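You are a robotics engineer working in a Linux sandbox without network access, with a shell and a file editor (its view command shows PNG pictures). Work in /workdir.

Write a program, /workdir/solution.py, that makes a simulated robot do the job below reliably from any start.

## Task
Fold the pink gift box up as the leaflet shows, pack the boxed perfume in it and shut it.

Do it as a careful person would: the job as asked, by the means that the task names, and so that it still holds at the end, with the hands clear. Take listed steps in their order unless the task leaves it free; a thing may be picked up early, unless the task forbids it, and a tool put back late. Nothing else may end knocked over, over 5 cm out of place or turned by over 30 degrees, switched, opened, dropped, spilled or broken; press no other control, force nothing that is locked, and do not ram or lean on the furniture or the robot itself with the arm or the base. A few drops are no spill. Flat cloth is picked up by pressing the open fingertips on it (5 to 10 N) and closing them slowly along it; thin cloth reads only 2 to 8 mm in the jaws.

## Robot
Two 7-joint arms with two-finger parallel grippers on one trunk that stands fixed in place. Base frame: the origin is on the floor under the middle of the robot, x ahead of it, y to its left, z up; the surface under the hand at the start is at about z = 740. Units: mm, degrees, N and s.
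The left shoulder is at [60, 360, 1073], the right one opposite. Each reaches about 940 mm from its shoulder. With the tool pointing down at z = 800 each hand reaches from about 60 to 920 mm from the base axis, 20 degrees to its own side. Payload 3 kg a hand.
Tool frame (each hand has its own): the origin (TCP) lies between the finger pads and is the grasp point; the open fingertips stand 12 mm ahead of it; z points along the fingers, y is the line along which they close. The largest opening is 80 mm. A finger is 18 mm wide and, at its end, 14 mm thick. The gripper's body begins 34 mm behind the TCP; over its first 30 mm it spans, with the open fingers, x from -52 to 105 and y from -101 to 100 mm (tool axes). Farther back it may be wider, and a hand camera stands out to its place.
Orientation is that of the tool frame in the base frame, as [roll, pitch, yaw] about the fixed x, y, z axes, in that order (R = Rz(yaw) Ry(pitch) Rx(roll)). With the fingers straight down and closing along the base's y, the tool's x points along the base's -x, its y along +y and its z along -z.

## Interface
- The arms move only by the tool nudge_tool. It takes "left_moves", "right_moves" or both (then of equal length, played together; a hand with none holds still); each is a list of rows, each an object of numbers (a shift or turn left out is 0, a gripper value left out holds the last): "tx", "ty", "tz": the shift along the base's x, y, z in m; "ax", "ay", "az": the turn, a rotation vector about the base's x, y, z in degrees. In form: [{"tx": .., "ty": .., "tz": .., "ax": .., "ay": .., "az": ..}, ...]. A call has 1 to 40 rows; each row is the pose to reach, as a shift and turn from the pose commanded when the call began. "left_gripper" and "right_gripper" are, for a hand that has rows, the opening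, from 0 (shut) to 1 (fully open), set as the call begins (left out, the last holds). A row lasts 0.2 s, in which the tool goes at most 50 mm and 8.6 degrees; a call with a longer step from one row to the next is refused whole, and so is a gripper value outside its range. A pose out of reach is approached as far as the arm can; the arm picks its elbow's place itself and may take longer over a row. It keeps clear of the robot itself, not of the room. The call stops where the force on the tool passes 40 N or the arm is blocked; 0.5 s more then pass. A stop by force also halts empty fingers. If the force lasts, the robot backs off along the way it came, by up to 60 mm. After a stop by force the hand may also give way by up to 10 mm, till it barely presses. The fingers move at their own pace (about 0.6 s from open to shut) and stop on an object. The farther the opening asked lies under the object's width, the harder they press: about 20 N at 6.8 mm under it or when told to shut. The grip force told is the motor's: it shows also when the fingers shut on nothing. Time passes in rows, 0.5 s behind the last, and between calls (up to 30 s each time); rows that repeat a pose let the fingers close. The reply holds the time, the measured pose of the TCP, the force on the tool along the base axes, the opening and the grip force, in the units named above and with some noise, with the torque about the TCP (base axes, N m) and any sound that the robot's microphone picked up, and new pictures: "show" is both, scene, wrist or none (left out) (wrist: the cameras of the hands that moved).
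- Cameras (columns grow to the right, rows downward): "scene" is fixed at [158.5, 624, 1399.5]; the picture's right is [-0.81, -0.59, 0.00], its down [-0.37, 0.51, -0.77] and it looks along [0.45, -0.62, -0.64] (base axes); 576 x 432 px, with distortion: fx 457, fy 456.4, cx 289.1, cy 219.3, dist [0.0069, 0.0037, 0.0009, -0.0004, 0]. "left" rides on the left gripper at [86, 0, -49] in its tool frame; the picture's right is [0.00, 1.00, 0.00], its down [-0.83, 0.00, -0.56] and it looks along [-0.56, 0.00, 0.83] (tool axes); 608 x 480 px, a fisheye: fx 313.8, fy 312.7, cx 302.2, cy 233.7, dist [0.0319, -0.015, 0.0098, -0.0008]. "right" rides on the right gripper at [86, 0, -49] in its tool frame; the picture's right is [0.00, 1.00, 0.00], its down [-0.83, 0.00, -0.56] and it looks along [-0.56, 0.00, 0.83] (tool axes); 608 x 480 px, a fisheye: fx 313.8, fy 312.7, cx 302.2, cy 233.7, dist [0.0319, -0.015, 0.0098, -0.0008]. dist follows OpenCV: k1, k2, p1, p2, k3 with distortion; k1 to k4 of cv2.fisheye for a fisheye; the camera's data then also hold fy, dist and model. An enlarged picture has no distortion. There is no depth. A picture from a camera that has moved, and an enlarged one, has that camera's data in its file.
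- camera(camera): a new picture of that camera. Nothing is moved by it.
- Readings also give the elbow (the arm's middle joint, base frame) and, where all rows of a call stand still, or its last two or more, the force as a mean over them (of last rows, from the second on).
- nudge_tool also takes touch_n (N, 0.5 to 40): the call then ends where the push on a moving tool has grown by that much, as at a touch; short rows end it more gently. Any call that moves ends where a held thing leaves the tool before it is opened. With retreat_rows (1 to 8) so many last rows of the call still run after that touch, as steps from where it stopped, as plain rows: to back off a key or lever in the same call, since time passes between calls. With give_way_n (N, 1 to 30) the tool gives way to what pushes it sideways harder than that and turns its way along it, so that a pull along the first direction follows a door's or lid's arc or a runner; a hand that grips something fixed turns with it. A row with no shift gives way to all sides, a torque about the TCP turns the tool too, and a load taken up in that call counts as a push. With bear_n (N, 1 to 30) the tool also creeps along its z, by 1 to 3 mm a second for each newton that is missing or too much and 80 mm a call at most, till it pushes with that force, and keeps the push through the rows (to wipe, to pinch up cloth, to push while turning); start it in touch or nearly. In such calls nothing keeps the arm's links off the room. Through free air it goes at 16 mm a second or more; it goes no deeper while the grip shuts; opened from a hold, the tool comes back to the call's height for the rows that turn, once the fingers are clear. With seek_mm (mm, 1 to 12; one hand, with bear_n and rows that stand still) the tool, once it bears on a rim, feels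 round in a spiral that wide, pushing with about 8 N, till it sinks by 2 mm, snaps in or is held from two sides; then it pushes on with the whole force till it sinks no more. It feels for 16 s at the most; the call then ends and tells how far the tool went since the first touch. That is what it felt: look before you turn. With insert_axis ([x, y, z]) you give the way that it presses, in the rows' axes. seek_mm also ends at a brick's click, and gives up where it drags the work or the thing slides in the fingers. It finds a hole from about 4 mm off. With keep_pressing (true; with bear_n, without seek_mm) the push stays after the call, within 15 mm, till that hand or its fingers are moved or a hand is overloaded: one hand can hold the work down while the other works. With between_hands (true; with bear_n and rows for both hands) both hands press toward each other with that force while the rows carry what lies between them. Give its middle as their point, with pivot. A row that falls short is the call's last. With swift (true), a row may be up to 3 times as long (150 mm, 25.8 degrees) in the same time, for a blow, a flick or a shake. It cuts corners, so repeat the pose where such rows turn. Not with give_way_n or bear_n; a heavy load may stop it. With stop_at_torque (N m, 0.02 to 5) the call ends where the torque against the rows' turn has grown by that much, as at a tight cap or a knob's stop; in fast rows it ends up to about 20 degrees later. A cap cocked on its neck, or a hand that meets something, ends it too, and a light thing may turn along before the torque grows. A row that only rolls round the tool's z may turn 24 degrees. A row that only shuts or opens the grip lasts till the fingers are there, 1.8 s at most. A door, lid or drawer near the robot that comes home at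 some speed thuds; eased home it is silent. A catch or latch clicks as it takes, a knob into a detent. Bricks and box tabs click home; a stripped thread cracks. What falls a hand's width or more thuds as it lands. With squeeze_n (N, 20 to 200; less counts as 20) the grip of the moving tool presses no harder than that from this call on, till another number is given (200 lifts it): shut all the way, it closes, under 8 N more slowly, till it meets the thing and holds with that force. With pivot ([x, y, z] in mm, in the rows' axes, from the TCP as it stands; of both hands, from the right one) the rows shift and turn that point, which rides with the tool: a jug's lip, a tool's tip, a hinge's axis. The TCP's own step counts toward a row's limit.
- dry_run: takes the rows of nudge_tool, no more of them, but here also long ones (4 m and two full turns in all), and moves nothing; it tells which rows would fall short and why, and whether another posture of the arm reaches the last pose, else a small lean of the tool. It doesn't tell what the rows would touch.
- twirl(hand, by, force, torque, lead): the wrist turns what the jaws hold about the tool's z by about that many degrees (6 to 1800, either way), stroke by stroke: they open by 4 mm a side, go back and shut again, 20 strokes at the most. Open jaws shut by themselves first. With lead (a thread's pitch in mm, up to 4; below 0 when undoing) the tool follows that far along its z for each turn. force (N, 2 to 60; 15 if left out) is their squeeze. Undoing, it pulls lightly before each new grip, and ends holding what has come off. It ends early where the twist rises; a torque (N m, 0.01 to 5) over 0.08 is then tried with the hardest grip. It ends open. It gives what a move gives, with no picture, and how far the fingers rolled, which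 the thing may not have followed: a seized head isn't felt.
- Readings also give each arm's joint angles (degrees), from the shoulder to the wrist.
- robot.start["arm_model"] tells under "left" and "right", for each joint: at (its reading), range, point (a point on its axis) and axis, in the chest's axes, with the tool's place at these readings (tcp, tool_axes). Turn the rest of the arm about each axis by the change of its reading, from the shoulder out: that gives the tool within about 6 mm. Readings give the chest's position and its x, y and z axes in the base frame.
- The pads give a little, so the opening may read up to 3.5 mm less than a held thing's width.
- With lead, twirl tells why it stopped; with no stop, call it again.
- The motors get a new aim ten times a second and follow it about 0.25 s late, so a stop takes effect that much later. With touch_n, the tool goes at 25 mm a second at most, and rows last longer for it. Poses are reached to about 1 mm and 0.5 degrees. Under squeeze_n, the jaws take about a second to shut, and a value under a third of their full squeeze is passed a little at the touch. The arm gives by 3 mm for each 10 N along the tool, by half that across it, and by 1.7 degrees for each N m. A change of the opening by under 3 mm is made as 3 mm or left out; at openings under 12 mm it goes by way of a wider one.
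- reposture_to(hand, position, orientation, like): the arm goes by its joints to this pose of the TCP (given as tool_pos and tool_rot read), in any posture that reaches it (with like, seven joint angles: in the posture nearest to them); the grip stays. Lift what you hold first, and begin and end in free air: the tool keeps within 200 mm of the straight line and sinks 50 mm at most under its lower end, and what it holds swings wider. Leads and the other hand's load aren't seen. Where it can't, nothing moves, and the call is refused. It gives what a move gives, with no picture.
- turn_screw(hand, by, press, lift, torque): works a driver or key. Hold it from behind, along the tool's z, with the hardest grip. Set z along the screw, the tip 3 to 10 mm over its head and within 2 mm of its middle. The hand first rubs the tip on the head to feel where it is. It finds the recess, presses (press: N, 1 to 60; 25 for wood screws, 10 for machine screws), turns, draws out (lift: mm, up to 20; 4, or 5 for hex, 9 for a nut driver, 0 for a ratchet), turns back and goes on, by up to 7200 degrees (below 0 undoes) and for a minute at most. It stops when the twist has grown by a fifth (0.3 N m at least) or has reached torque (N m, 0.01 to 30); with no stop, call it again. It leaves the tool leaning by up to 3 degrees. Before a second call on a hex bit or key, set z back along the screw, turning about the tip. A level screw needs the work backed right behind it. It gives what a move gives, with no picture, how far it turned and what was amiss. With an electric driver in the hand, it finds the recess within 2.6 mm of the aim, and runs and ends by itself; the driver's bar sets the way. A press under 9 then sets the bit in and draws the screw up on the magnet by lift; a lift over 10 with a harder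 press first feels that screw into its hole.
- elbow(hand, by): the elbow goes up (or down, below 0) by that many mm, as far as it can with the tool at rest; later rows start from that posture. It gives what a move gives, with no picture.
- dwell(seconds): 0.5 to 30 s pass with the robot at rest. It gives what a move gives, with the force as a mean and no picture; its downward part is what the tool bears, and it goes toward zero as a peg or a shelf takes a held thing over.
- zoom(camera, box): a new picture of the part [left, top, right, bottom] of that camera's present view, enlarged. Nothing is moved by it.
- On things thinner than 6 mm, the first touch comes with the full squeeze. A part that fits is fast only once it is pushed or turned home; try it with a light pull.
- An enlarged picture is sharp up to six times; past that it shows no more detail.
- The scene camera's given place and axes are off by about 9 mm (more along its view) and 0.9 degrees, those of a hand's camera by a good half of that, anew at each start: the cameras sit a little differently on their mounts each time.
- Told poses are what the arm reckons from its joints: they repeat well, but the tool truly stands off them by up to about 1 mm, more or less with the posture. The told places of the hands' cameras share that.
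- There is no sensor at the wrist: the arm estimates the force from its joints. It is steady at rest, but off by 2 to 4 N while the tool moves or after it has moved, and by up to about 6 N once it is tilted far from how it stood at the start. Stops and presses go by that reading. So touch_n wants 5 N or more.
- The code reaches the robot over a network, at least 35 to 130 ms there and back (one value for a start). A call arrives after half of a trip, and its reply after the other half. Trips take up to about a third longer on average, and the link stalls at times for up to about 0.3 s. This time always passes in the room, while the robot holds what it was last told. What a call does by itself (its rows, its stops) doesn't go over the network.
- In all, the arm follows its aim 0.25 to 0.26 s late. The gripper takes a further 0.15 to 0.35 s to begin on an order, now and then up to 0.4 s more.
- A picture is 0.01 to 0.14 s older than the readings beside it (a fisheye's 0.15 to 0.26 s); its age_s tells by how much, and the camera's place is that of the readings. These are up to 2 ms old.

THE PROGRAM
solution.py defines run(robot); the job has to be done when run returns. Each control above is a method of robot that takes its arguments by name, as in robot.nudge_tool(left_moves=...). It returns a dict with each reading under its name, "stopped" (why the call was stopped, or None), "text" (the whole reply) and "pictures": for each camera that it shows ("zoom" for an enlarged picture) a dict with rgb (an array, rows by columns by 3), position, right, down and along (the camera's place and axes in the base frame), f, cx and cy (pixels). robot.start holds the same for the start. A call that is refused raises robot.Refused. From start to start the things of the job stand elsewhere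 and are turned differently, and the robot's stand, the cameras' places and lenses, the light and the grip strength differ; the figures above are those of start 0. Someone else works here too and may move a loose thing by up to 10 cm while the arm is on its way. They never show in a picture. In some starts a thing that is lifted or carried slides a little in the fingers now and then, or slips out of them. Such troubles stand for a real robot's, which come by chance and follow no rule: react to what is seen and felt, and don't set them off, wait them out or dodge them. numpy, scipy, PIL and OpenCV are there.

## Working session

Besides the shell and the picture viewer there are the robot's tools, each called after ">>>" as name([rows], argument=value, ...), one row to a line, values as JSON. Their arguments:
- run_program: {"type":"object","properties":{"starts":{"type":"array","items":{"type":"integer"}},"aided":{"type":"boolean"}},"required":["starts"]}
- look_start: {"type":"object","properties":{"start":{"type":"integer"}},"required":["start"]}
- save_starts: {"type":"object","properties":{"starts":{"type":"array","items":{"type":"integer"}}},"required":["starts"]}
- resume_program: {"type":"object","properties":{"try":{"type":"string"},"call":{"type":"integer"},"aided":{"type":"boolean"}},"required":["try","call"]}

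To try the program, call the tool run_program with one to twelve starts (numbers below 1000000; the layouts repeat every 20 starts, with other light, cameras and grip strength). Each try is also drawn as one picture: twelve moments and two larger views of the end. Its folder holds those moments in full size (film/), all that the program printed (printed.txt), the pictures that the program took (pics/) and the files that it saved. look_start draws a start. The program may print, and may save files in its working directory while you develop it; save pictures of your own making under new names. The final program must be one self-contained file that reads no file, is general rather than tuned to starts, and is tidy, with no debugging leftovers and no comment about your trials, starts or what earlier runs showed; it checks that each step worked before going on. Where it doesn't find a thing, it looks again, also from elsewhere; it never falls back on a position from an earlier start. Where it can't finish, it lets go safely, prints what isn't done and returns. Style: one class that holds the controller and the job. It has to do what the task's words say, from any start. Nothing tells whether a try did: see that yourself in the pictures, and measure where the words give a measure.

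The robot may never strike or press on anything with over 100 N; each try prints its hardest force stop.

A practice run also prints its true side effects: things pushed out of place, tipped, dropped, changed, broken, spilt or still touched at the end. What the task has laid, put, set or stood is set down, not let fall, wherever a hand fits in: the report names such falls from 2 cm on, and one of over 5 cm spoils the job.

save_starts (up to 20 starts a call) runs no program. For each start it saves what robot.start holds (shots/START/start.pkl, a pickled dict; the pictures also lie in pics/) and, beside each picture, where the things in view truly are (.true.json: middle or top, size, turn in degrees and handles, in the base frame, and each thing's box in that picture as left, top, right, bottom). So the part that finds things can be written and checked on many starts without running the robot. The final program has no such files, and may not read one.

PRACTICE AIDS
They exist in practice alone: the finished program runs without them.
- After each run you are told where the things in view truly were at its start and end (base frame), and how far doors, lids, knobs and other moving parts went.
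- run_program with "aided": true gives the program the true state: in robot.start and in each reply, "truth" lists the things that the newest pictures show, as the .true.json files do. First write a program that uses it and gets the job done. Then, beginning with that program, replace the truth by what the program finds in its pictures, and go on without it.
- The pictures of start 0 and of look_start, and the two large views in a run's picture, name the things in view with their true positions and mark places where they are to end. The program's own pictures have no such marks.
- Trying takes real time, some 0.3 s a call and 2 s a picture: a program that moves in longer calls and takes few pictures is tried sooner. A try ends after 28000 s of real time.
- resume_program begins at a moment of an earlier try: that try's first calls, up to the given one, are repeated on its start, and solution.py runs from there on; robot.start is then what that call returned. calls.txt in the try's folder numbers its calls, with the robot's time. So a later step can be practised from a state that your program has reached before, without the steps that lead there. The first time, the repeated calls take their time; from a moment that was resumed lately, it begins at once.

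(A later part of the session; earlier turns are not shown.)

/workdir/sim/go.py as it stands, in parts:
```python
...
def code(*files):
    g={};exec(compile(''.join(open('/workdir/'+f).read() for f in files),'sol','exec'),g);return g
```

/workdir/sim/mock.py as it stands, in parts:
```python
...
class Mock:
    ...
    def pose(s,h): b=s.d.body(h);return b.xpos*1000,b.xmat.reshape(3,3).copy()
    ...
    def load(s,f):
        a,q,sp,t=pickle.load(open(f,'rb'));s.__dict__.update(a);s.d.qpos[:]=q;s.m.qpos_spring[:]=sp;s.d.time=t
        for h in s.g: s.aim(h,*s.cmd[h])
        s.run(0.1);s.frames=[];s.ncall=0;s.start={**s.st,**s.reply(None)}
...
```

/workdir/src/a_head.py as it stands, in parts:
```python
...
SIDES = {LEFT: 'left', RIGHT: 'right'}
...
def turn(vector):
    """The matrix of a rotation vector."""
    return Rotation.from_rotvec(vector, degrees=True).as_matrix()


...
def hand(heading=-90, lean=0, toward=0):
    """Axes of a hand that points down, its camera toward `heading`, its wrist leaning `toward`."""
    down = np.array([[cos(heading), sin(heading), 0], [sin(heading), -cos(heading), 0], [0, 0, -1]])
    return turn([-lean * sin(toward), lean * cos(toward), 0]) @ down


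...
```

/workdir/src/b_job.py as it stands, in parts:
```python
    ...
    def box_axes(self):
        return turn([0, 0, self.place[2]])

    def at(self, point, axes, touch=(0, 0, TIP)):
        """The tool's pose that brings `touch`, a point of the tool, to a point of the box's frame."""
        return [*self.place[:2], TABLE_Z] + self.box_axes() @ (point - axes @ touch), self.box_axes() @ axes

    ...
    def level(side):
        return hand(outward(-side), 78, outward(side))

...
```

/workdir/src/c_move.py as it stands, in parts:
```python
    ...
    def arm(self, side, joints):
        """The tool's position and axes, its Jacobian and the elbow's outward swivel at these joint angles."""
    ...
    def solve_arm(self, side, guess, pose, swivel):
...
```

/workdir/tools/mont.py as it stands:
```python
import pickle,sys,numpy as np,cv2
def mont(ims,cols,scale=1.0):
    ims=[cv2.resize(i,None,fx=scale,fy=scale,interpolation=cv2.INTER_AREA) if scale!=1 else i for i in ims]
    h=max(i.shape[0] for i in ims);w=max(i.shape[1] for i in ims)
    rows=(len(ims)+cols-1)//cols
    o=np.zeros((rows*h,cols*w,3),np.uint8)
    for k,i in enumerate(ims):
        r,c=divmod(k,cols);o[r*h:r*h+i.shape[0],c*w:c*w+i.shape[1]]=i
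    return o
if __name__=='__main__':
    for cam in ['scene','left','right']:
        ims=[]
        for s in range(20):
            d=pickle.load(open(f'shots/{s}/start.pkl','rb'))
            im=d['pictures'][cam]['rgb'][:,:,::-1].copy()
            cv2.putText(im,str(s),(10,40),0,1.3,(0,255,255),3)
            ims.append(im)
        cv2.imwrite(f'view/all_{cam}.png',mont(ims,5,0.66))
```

>>> run_program(starts=[13], aided=true)

```text
start 13: the program ran to its end; ended at 22 s after 14 calls; force stops 0; side effects: none; picture: runs/040_start13/film.png
truly, at the start (base frame, mm): pink gift box middle [387.0, 72.0, 741.0], turned -86.0 degrees; boxed perfume middle [418.0, -208.0, 756.0], turned -101.0 degrees; pink gift box inside top [391.0, 73.0, 743.0], turned -86.0 degrees; pink gift box left lid wing middle [545.0, 181.0, 741.0], turned to 0.0 degrees (shut 90.0, open 0.0); pink gift box left back ear middle [461.0, 186.0, 741.0], turned to 0.0 degrees (shut 90.0, open 0.0); pink gift box lid middle [551.0, 83.0, 741.0], turned to -0.0 degrees (shut 90.0, open 0.0); pink gift box back wall middle [470.0, 78.0, 741.0], turned to -0.0 degrees (shut 90.0, open 0.0); pink gift box left outer wall middle [379.0, 190.0, 741.0], turned to -0.0 degrees (shut 90.0, open 0.0); pink gift box left wall top middle [377.0, 222.0, 741.0], turned to 0.0 degrees (shut 90.0, open 0.0); pink gift box tuck flap middle [629.0, 88.0, 741.0], turned to -0.0 degrees (shut 90.0, open 0.0); pink gift box left inner wall middle [375.0, 254.0, 741.0], turned to 0.0 degrees (shut 90.0, open 0.0); pink gift box right inner wall middle [399.0, -109.0, 741.0], turned to 0.0 degrees (shut 90.0, open 0.0); pink gift box right back ear middle [476.0, -31.0, 741.0],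 turned to 0.0 degrees (shut 90.0, open 0.0); pink gift box right lid wing middle [558.0, -15.0, 741.0], turned to 0.0 degrees (shut 90.0, open 0.0); pink gift box right wall top middle [397.0, -77.0, 741.0], turned to 0.0 degrees (shut 90.0, open 0.0); pink gift box right outer wall middle [395.0, -45.0, 741.0], turned to -0.0 degrees (shut 90.0, open 0.0)
truly, at the end (base frame, mm): pink gift box middle [387.0, 72.0, 741.0], turned -86.0 degrees; boxed perfume middle [412.0, -276.0, 756.0], turned -102.0 degrees; pink gift box inside top [391.0, 73.0, 743.0], turned -86.0 degrees; pink gift box right inner wall middle [399.0, -109.0, 741.0], turned to 0.0 degrees (shut 90.0, open 0.0); pink gift box right wall top middle [397.0, -77.0, 741.0], turned to 0.0 degrees (shut 90.0, open 0.0); pink gift box right outer wall middle [395.0, -45.0, 741.0], turned to -0.0 degrees (shut 90.0, open 0.0); pink gift box right back ear middle [476.0, -31.0, 741.0], turned to 0.0 degrees (shut 90.0, open 0.0); pink gift box right front ear middle [313.0, -41.0, 741.0], turned to -0.0 degrees (shut 90.0, open 0.0); pink gift box right lid wing middle [558.0, -15.0, 741.0], turned to 0.0 degrees (shut 90.0, open 0.0); pink gift box back wall middle [470.0, 78.0, 741.0], turned to -0.0 degrees (shut 90.0, open 0.0); pink gift box front wall middle [304.0, 67.0, 741.0], turned to 0.0 degrees (shut 90.0, open 0.0); pink gift box lid middle [551.0, 83.0, 741.0], turned to -0.0 degrees (shut 90.0, open 0.0); pink gift box left inner wall middle [375.0, 254.0, 741.0], turned to 0.0 degrees (shut 90.0, open 0.0); pink gift box left wall top middle [377.0, 222.0, 741.0], turned to 0.0 degrees (shut 90.0, open 0.0); pink gift box left outer wall middle [379.0, 190.0, 741.0], turned to -0.0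 degrees (shut 90.0, open 0.0); pink gift box left back ear middle [461.0, 186.0, 741.0], turned to 0.0 degrees (shut 90.0, open 0.0)
truly, parts that move: pink gift box left lid wing turns from 90 (shut) to 0 (open) degrees: 0 at the start, 0 to 0 on the way, 0 at the end; pink gift box left back ear turns from 90 (shut) to 0 (open) degrees: 0 at the start, 0 to 0 on the way, 0 at the end; pink gift box lid turns from 90 (shut) to 0 (open) degrees: -0 at the start, -0 to -0 on the way, -0 at the end; pink gift box back wall turns from 90 (shut) to 0 (open) degrees: -0 at the start, -0 to -0 on the way, -0 at the end; pink gift box left outer wall turns from 90 (shut) to 0 (open) degrees: -0 at the start, -0 to -0 on the way, -0 at the end; pink gift box left wall top turns from 90 (shut) to 0 (open) degrees: 0 at the start, 0 to 0 on the way, 0 at the end; pink gift box tuck flap turns from 90 (shut) to 0 (open) degrees: -0 at the start, -0 to -0 on the way, -0 at the end; pink gift box left inner wall turns from 90 (shut) to 0 (open) degrees: 0 at the start, 0 to 0 on the way, 0 at the end
sb [20, -27, -5, 162, -3, 45, -49] [26, -17, 9, 153, 3, 44, -31] [3, -3]
R [20, -27, -5, 162, -3, 45, -49] [30, 22, 4, 148, -7, 9, -49] [3, 2]
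a every row is in reach
b every row is in reach
swL [-103, 60, 121, 155, -50, 75, -11] [30, 22, 4, 148, -7, 9, -49] [56, 2]
c left hand would fall short: row 11 (row 11: the arm would meet the other arm; short by 7.0 mm and 0.0 degrees; no clear posture reaches the last pose from here; it does with the tool turned by [-15.0, 0.0, 0.0] degrees about the base axes)
swR [-103, 60, 121, 155, -50, 75, -11] [-88, 36, 124, 148, -35, 59, -2] [56, 33]
R [-103, 60, 121, 155, -50, 75, -11] [-19, 34, 44, 142, -64, 26, -8] [56, 24]
d every row is in reach
e every row is in reach
elbow 60 54 1.2s [-114, 48, 129, 156, -39, 65, -20] [-19, 34, 44, 142, -64, 26, -8] [41, 24]
elbow 40 39 1.3s [-130, 38, 144, 158, -26, 57, -31] [-19, 34, 44, 142, -64, 26, -8] [25, 24]
elbow -80 -80 1.4s [-105, 57, 123, 155, -48, 72, -13] [-19, 34, 44, 142, -64, 26, -8] [53, 24]
```

```bash
cd /workdir && sed -n 40,190p sim/mock.py | cut -c1-260; sed -n 1,200p sim/model.py | grep -n "def \|^[A-Z]" | cut -c1-200
```

```text
class Mock:
    Refused=Refused
    def __init__(s,start=0,pose=None,ang=None,**par):
        s.P=P={**PAR,**par};st=pickle.load(open(f'/workdir/shots/{start}/start.pkl','rb'));s.st=st
        pose=pose or json.load(open('/workdir/tools/poses.json'))[str(start)]
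        pf=[t for c in ('scene','left','right') for t in json.load(open(f'/workdir/shots/{start}/pics/000_{c}.true.json'))['things'] if t['name']=='boxed perfume'][0]
        s.m=m=mujoco.MjModel.from_xml_string(build(P,[*pf['centre'],pf['yaw']]));s.d=d=mujoco.MjData(m)
        d.joint('base').qpos[:]=[pose[0]/1000,pose[1]/1000,0.7415,*wxyz(Rot.from_euler('z',pose[2],degrees=True).as_matrix())]
        s.names=[n for n in PAN if n!='base'];s.qi=A([m.joint(n).qposadr[0] for n in s.names]);s.peak=np.zeros(len(s.names));s.ji=A([m.joint(n).id for n in s.names]);s.ln=A([PAN[n][4] for n in s.names])
        for n,a in (ang or {}).items(): d.joint(n).qpos[0]=m.qpos_spring[m.joint(n).qposadr[0]]=np.radians(a);s.peak[s.names.index(n)]=abs(a)/P['set']+12
        s.cmd={};s.g={};s.gcur={};s.keep={};s.arm={};s.q={};s.sq={};s.lag={}
        for h in ('left','right'):
            s.cmd[h]=(A(st[h+'_tool_pos']),Rot.from_euler('xyz',st[h+'_tool_rot'],degrees=True).as_matrix());s.g[h]=s.gcur[h]=80.
            d.joint(h).qpos[:]=[*s.cmd[h][0]/1000,*wxyz(s.cmd[h][1])];d.joint(h+'1').qpos[0]=d.joint(h+'-1').qpos[0]=0.04
            s.arm[h]=Arm(st['arm_model'][h]);s.q[h]=A(st[h+'_joint angles']);s.aim(h,*s.cmd[h])
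        s.frames=[];s.warn={};s.tag=('',False);s.ncall=0;s.film=False;s.armcheck=True;s.verbose=True
        s.run(0.1);s.start={**st,**s.reply(None)}
    def lock(s,side):
        for n in (' outer wall',' wall top',' inner wall'):
            j=s.m.joint(side+n);j.range[:]=np.radians([89.7,90.3]);s.m.jnt_solref[j.id]=[0.003,1]
    def aim(s,h,p,R):
        i=s.m.body(h+'_t').mocapid[0];s.d.mocap_pos[i]=p/1000;s.d.mocap_quat[i]=wxyz(R)
    def pose(s,h): b=s.d.body(h);return b.xpos*1000,b.xmat.reshape(3,3).copy()
    def contacts(s,lim=3):
        m,d=s.m,s.d;c6=np.zeros(6);o={}
        for i,g in enumerate(d.contact.geom):
            mujoco.mj_contactForce(m,d,i,c6);k=' / '.join(m.geom(j).name or m.body(m.geom_bodyid[j]).name for j in g);o[k]=o.get(k,0)+c6[0]
        return {k:round(v) for k,v in o.items() if v>lim}
    def force(s,h):
        i=s.m.body(h+'_t').mocapid[0];v=s.d.joint(h).qvel[:3]
        f=s.cforce(h);g=3500*(s.d.body(h).xpos-s.d.mocap_pos[i])+150*v
        return f if np.linalg.norm(f)<=np.linalg.norm(g) else g
    def cforce(s,h):
        f=np.zeros(3);c6=np.zeros(6);root=s.m.body(h).id;d=s.d
        if not d.ncon: return f
        r=s.m.body_rootid[s.m.geom_bodyid[d.contact.geom]]==root
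        for i in np.nonzero(r.any(1))[0]:
            mujoco.mj_contactForce(s.m,d,i,c6);f+=(d.contact.frame[i].reshape(3,3).T@c6[:3])*(1 if r[i,1] else -1)
        return f
    def run(s,t):
        m,d,P=s.m,s.d,s.P
        for _ in range(max(1,int(round(t/0.01)))):
            for h in s.g:
                s.gcur[h]+=np.clip(s.g[h]-s.gcur[h],-1.4,1.4);d.actuator('g'+h).ctrl[0]=s.gcur[h]/2000
            mujoco.mj_step(m,d,10)
            q=np.degrees(d.qpos[s.qi]);s.peak=np.maximum(s.peak,np.abs(q));y=P['yld'];el=y+(1-P['set'])*np.maximum(s.peak-y,0)
            m.jnt_stiffness[s.ji]=P['my']*s.ln/np.radians(el);r=s.rest=getattr(s,'rest',np.degrees(m.qpos_spring[s.qi]))
            up=P['set']*(q-y-np.clip(q-y,0,60)/6);dn=np.where(r>0,np.minimum(q+1.3*y,r),np.minimum(r,P['set']*(q+y)))
            tg=np.where((up>r)&(q-r>y),up,np.where(r-q>y,np.minimum(dn,r),r))
            s.rest=r+(tg-r)*0.01/P['tau'];m.qpos_spring[s.qi]=np.radians(np.clip(s.rest,q-1.1*el,q+1.1*el))
    def watch(s):
        m,d=s.m,s.d
        for g in d.contact.geom:
            n=[m.geom(i).name or m.body(m.geom_bodyid[i]).name for i in g]
            hb=[x.split(' ')[0] in('left','right') and x.split(' ')[1] in HAND for x in n]
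            both=all(m.geom_contype[i]>1 for i in g)
            if any(hb) or both: s.warn.setdefault('touch '+' / '.join(n),'')
    def clear(s,hs):
        if not s.tag[1]: return
        m,d=s.m,s.d
        if not hasattr(s,'gs'): s.gs={h:[i for i in range(m.ngeom) if m.geom(i).name.startswith(h+' ') and m.geom_contype[i]>1] for h in s.g};s.gb=[i for i in range(1,m.ngeom) if m.geom_contype[i]==1]
        for h in hs:
            for i in s.gs[h]:
                for j in s.gb:
                    if np.linalg.norm(d.geom_xpos[i]-d.geom_xpos[j])>m.geom_rbound[i]+m.geom_rbound[j]+0.008: continue
                    e=mujoco.mj_geomDistance(m,d,i,j,0.008,None)*1000
                    if e<6: k=f'near {m.geom(i).name.rstrip("-1")}/{m.body(m.geom_bodyid[j]).name}';s.warn[k]=min(round(e),s.warn.get(k,99))
    def arms(s):
        if not s.armcheck: return
        for h in s.q:
            q,e,ea=s.arm[h].ik(s.q[h],*s.pose(h));s.q[h]=q;mg=np.minimum(q-s.arm[h].rng[:,0],s.arm[h].rng[:,1]-q)
            if e>2 or ea>1: s.warn[h+' unreachable']=f'{e:.0f} {ea:.0f} {q.round()}'
            elif mg.min()<8: s.warn[h+' near limit']=f'{q.round()}'
        C={h:s.arm[h].capsules(s.q[h]) for h in s.q}
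        for h in s.q:
            p,R=s.pose(h);C[h]=C[h]+[(p+R@[0,-76,-66],p+R@[0,76,-66],30),(p+R@[0,60,-132],p+R@[0,0,-135],38),(p+R@[90,0,-57],p+R@[30,0,-92],17),(p+R@[-40,0,-56],p+R@[-40,0,-72],16)]
        dm,i,j=min((segdist(a,b,c,e)-r-t,i,j) for i,(a,b,r) in enumerate(C['left']) for j,(c,e,t) in enumerate(C['right']))
        if dm<25 and dm<s.warn.get('arms close',(99,))[0]: s.warn['arms close']=(round(dm),i,j)
        for h in s.q:
            lo=min(min(a[2],b[2])-r for a,b,r in C[h][:7])-740
            if lo<25: s.warn[h+' arm low']=round(lo)
    def nudge_tool(s,left_moves=None,right_moves=None,left_gripper=None,right_gripper=None,show=None,touch_n=None,bear_n=None,insert_axis=None,keep_pressing=False,squeeze_n=None,swift=False,**kw):
        assert not kw,kw
        rows={h:r for h,r in (('left',left_moves),('right',right_moves)) if r};n=len(next(iter(rows.values())));assert 1<=n<=40 and all(len(r)==n for r in rows.values())
        path={}
        for h,g in (('left',left_gripper),('right',right_gripper)):
            if h in rows:
                if g is not None: s.g[h]=g*80
                s.keep.pop(h,None);p0,R0=s.cmd[h]
                path[h]=[(p0,R0)]+[(p0+1000*A([r.get(k,0) for k in('tx','ty','tz')]),Rot.from_rotvec([r.get(k,0) for k in('ax','ay','az')],degrees=True).as_matrix()@R0) for r in rows[h]]
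                for a,b in zip(path[h],path[h][1:]):
                    if np.linalg.norm(a[0]-b[0])>50.01 or np.linalg.norm(Rot.from_matrix(b[1]@a[1].T).as_rotvec(degrees=True))>8.61: raise Refused('row too long')
                if squeeze_n: s.m.actuator('g'+h).forcerange[:]=[-2*min(squeeze_n,70),2*min(squeeze_n,70)]
            elif h not in s.keep and np.linalg.norm(s.force(h))>3: s.cmd[h]=s.pose(h);s.aim(h,*s.cmd[h])
        f0={h:s.force(h) for h in rows};stop=None;off={h:np.zeros(3) for h in rows}
        def creep(h,ax,fn,dt): return ax*np.clip((fn+s.force(h)@ax)*2.0,-16,16)*dt
        def tick(dt):
            for h,(ax,fn) in s.keep.items(): s.cmd[h]=(s.cmd[h][0]+creep(h,ax,fn,dt),s.cmd[h][1]);s.aim(h,*s.cmd[h])
            s.run(dt)
        for i in range(n+(2 if bear_n else 0)):
            i0,i1=min(i,n),min(i+1,n)
            k=10 if not touch_n else max(10,int(max(np.linalg.norm(path[h][i1][0]-path[h][i0][0]) for h in rows)/25/0.02))
            for j in range(1,k+1):
                for h in rows:
                    a,b=path[h][i0],path[h][i1]
                    if bear_n: off[h]+=creep(h,A(insert_axis,float)/np.linalg.norm(insert_axis) if insert_axis is not None else a[1][:,2],bear_n,0.02)
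                    s.cmd[h]=(a[0]+(b[0]-a[0])*j/k+off[h],Rot.from_rotvec(Rot.from_matrix(b[1]@a[1].T).as_rotvec()*j/k).as_matrix()@a[1]);s.aim(h,*s.cmd[h])
                tick(0.02)
                if j%2==0:
                    for h in s.cmd:
                        f=s.force(h)
                        if np.linalg.norm(f)>40: stop=f'stopped in row {i+1} ({h} hand): the force on the tool passed its limit at 40 N';s.keep={}
                        elif touch_n and h in rows and np.linalg.norm(f-f0[h])>touch_n: stop=f'stopped in row {i+1} ({h} hand): the force on the tool changed by as much as was asked'
                if stop: break
            s.watch();s.arms();s.clear(rows)
            if s.film: s.snap(f'{s.ncall+1}.{i+1}')
            if stop: break
        if stop:
            for h in rows: s.cmd[h]=s.pose(h);s.aim(h,*s.cmd[h])
        elif keep_pressing:
            for h in rows: s.keep[h]=(A(insert_axis,float)/np.linalg.norm(insert_axis) if insert_axis is not None else s.cmd[h][1][:,2],bear_n)
        for _ in range(15): tick(0.02)
        s.d.time+=0.3
        return s.reply(stop)
    def angles(s): return dict(zip(s.names,np.degrees(s.d.qpos[s.qi])))
    def state(s):
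        p,R=s.pose('base');return dict(ang=s.angles(),R=R,o=p-R@[0,0,T/2],hands={h:(*s.pose(h),s.d.joint(h+'1').qpos[0]*2000) for h in s.g},q=dict(s.q),perf=s.pose('perfume'))
    def snap(s,tag): s.frames.append((tag,s.state()))
    def reply(s,stop):
        r={'stopped':stop,'clock':s.d.time,'text':'','pictures':{}};s.ncall+=1
        for h in s.g:
            p,R=s.pose(h);r[h+'_tool_pos']=list(p);r[h+'_tool_rot']=list(Rot.from_matrix(R).as_euler('xyz',degrees=True));r[h+'_wrist_force']=r[h+'_mean force']=list(s.force(h))
            r[h+'_opening']=round(s.d.joint(h+'1').qpos[0]*2000,1);r[h+'_joint angles']=list(s.q[h]);r[h+'_grasp_force']=abs(s.d.actuator('g'+h).force[0])/2
        p,R=s.pose('base');yaw=np.degrees(np.arctan2(R[1,0],R[0,0]))
        tr=[dict(name='pink gift box',centre=list(p),yaw=yaw,tilt=round(np.degrees(np.arccos(min(1,R[2,2])))))]
        for n,a in s.angles().items(): tr.append(dict(name='pink gift box '+n,now=a,pivot=list(s.d.body(n).xpos*1000)))
        p,R=s.pose('perfume');tr.append(dict(name='boxed perfume',centre=list(p),yaw=np.degrees(np.arctan2(R[1,0],R[0,0]))));r['truth']=tr
        if s.warn and s.verbose and set(s.warn)!=getattr(s,'lastwarn',None): print('    !!',s.ncall-1,s.tag[0],s.warn)
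        s.lastwarn=set(s.warn)
        s.warn={}
        if not s.film: s.snap(str(s.ncall-1))
        return r
    def reposture_to(s,hand,position,orientation,like):
        h=hand;R=Rot.from_euler('xyz',orientation,degrees=True).as_matrix();q1=s.arm[h].ik(A(like),A(position),R)[0];q0=s.q[h];s.keep.pop(h,None)
        for t in np.linspace(0,1,100):
            s.q[h]=q0+(q1-q0)*t;s.cmd[h]=s.arm[h].fk(s.q[h])[:2];s.aim(h,*s.cmd[h]);s.run(0.03);s.watch();s.clear([h])
        s.run(0.3);s.arms();return s.reply(None)
    def dwell(s,seconds): s.run(min(seconds,6));return s.reply(None)
    def camera(s,camera): return s.reply(None)
    def zoom(s,camera,box): return s.reply(None)
    def save(s,f): pickle.dump(({k:getattr(s,k) for k in('cmd','g','gcur','keep','q','peak','rest')},s.d.qpos.copy(),s.m.qpos_spring.copy(),s.d.time),open(f,'wb'))
5:A=np.array
6:T=3.0
7:def rect(x0,x1,y0,y1): return [(x0,y0),(x1,y0),(x1,y1),(x0,y1)]
8:def mir(p,sx=1,sy=1): return [(x*sx,y*sy) for x,y in p]
9:EAR=[(85,57),(131,57),(135,61),(135,94),(110,107.5),(85,109.5)]
10:WING=[(77,114.5),(87,116),(97,122),(107,133),(116,146),(124,160),(124,194),(77,210)]
11:TUCK=[(-72,216.6),(72,216.6),(72,247),(70,256),(63,264),(52,268),(-52,268),(-63,264),(-70,256),(-72,247)]
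13:PAN={'base':(None,(0,0),None,[rect(-78.5,78.5,-54,54)]+[mir(r,s) for s in(1,-1) for r in (rect(83.6,88,-54,54),rect(78.5,83.6,-17,17),rect(78.5,83.6,39.5,54),rect(78.5,83.6,-54,-39.5))],0),
26:def prism(p,z0=-T/2,z1=T/2): return A([(x,y,z) for x,y in p for z in (z0,z1)],float)
27:def box(x0,x1,y0,y1,z0,z1): return prism(rect(x0,x1,y0,y1),z0,z1)
28:def cyl(r,z0,z1,n=12): return prism([(r*np.cos(a),r*np.sin(a)) for a in np.arange(n)*2*np.pi/n],z0,z1)
29:def caps(a,b,r):
32:def roty(d): return Rot.from_euler('y',d,degrees=True).as_matrix()
33:HAND={'body':np.vstack([box(-16,16,-94,94,-34,-35),box(-20,20,-101,100,-44,-45),box(-25,25,-101,100,-90,-107)]),
38:FINGER={'pad':box(-8.7,8.7,0,9,-6.5,12),
42:def panel_frames(ang):
45:    def get(n):
53:    def __init__(s,m,chest=(0,0,1073)):
56:    def fk(s,q):
61:    def ik(s,q,p,R,it=30):
72:    def capsules(s,q):
75:def render(solids,eye,at,size=(640,480),f=900):
94:def blank_solids(ang,R=np.eye(3),o=np.zeros(3)):
99:def hand_solids(p,R,g,col):
104:def segdist(a,b,c,d):
```

```bash
cd /workdir && cat sim/go.py; cat > /tmp/sw.py <<'E'
import sys,os;sys.path.insert(0,'/workdir/sim')
from go import *
g=code(*['src/'+f for f in('a_head.py','b_job.py','c_move.py','d_see.py')]);globals().update({k:g[k] for k in('hand','SIDES','turn')})
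class R: start=pickle.load(open('/workdir/shots/0/start.pkl','rb'))
c=g['GiftBoxPacker'](R);c.place=np.array([500,70,-90.])
def sol(side,pose,sw):
    low, high = np.transpose(R.start['arm_model'][SIDES[side]]['range'])
    room=lambda j:min(*(j - low), *(high - j), j[5] - 5)-np.linalg.norm(c.arm(side, j)[0] - pose[0])
    return max((c.solve_arm(side,[-10, 20 + sw / 2, 10 + sw, 125, roll, 60, 0],pose,sw) for roll in (-90,0,80)),key=room)
def path(side,a,b):
    print(side,a.round(),b.round())
    for t in np.linspace(0,1,7):
        p,Rr=c.arm(side,a+(b-a)*t)[:2];B=c.box_axes().T;P=np.array([B@(p+Rr@v-[500,70,740]) for v in([0,50,12],[0,-50,12],[0,101,-40],[0,-101,-40],[105,0,-45])])
        print('   ',(B@(p-[500,70,740])).round(),'inner',(side*P[:,0]).min().round(),'low',P[:,2].min().round())
for s in(-1,1):
    path(s,sol(s,c.at([s*200,-20,220],hand(-90+65*s)),55),sol(s,c.at([s*240,0,200],c.level(s)),10))
    path(s,np.array(R.start[SIDES[s]+'_joint angles']),sol(s,(np.array([470,50-s*200,1070]),turn([0,0,-90])@hand(-90+5*s,15,90)),35))
path(1,sol(1,c.at([240,0,200],c.level(1)),10),sol(1,c.at([220, 40, 290], hand(0)), 25))
E
python /tmp/sw.py; python - <<'E'
import pickle,numpy as np
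for n in range(0,20,2):
    s=pickle.load(open(f'/workdir/shots/{n}/start.pkl','rb'));print(n,*[np.round(s[h+k]).astype(int) for h in('left','right') for k in('_tool_pos','_tool_rot','_joint angles')])
E
```

```text
import sys,time;sys.path.insert(0,'/workdir/sim')
from mock import *
def code(*files):
    g={};exec(compile(''.join(open('/workdir/'+f).read() for f in files),'sol','exec'),g);return g
-1 [-88.  54. 104. 143. -57.  69. -11.] [-53.  18.  33. 136.  61.  81.  31.]
    [-200.  -20.  232.] inner 157.0 low 220.0
    [-198.  -74.  176.] inner 134.0 low 147.0
    [-196. -113.  150.] inner 121.0 low 117.0
    [-195. -126.  146.] inner 126.0 low 117.0
    [-198. -108.  153.] inner 154.0 low 134.0
    [-214.  -63.  170.] inner 184.0 low 161.0
    [-252.   -0.  202.] inner 240.0 low 200.0
-1 [  6. -14.   5. 150.   2.  44.   9.] [-92.  34. 115. 129. -23.  82.  32.]
    [-213.  -29.  235.] inner 112.0 low 223.0
    [-213.  -44.  191.] inner 108.0 low 174.0
    [-202.  -60.  159.] inner 96.0 low 140.0
    [-183.  -71.  151.] inner 77.0 low 135.0
    [-164.  -66.  177.] inner 59.0 low 163.0
    [-159.  -49.  238.] inner 56.0 low 227.0
    [-180.  -30.  330.] inner 79.0 low 317.0
1 [-62.  53.  97. 134. -58.  70.   4.] [-40.  16.  39. 140.  78.  71.  29.]
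    [200. -20. 232.] inner 157.0 low 220.0
    [209. -83. 181.] inner 144.0 low 155.0
    [ 214. -127.  161.] inner 133.0 low 130.0
    [ 211. -140.  158.] inner 134.0 low 132.0
    [ 209. -120.  165.] inner 157.0 low 147.0
    [218. -70. 178.] inner 186.0 low 169.0
    [252.  -0. 202.] inner 240.0 low 200.0
1 [ 12.   8.   5. 107.  -1.  65.  17.] [-72.  32. 106. 123. -22.  80.  42.]
    [257. 129. 341.] inner 155.0 low 329.0
    [246.  99. 282.] inner 144.0 low 268.0
    [236.  65. 245.] inner 132.0 low 231.0
    [224.  33. 233.] inner 121.0 low 219.0
    [215.   7. 245.] inner 113.0 low 234.0
    [213. -13. 280.] inner 112.0 low 268.0
    [220. -30. 330.] inner 119.0 low 317.0
1 [-40.  16.  39. 140.  78.  71.  29.] [-69.  23.  97. 124. -27.  61. -47.]
    [252.  -0. 202.] inner 240.0 low 200.0
    [231. -29. 202.] inner 201.0 low 182.0
    [223. -45. 203.] inner 181.0 low 169.0
    [224. -44. 209.] inner 166.0 low 170.0
    [226. -27. 225.] inner 170.0 low 188.0
    [226.   3. 254.] inner 191.0 low 228.0
    [220.  40. 302.] inner 220.0 low 290.0
0 [471 283 975] [-180    0  180] [  6 -14   5 150   2  44   9] [ 629 -187 1081] [ 180    0 -180] [ 12   8   5 107  -1  65  17]
2 [ 661  228 1080] [ 180    0 -180] [  8  11   5 103  -1  66  13] [ 584 -187 1060] [-180    0  180] [ 14   1   4 119   0  60  18]
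4 [625 313 990] [-180    0  180] [  5   8  -1 120   0  51   5] [ 523  -91 1042] [-180    0 -180] [ 22   0   8 123   0  57  30]
6 [ 501  475 1020] [-180    0  180] [-16 -12   1 140   0  52 -15] [ 483  -48 1030] [180   0 180] [ 33  -1   4 126   0  55  36]
8 [465 289 997] [ 180    0 -180] [  5 -18   5 150   2  48   8] [ 552 -197  981] [-180    0  180] [ 14   2   5 131   0  48  18]
10 [ 470  285 1079] [-180    0  180] [  4 -23   6 142   2  62   8] [ 553 -229 1019] [180   0 180] [ 10  -3   5 130   0  53  15]
12 [ 518  308 1074] [-180    0 -180] [  2 -15   5 135   1  60   5] [ 514 -166 1026] [180   0 180] [ 18  -6   5 133   1  53  22]
14 [ 484  234 1009] [-180    0  180] [  9 -14   7 144   2  50  15] [ 606 -269 1044] [-180    0  180] [  6   2   4 120   0  58  10]
16 [ 447  469 1055] [ 180    0 -180] [-18 -24   2 146   1  58 -16] [ 481  -65 1009] [-180    0 -180] [ 30  -2   5 130   0  52  35]
18 [ 459  353 1000] [180   0 180] [ -3 -20   4 151   2  49   0] [ 483  -44 1004] [-180    0 -180] [ 32   1   5 128   0  51  37]
```

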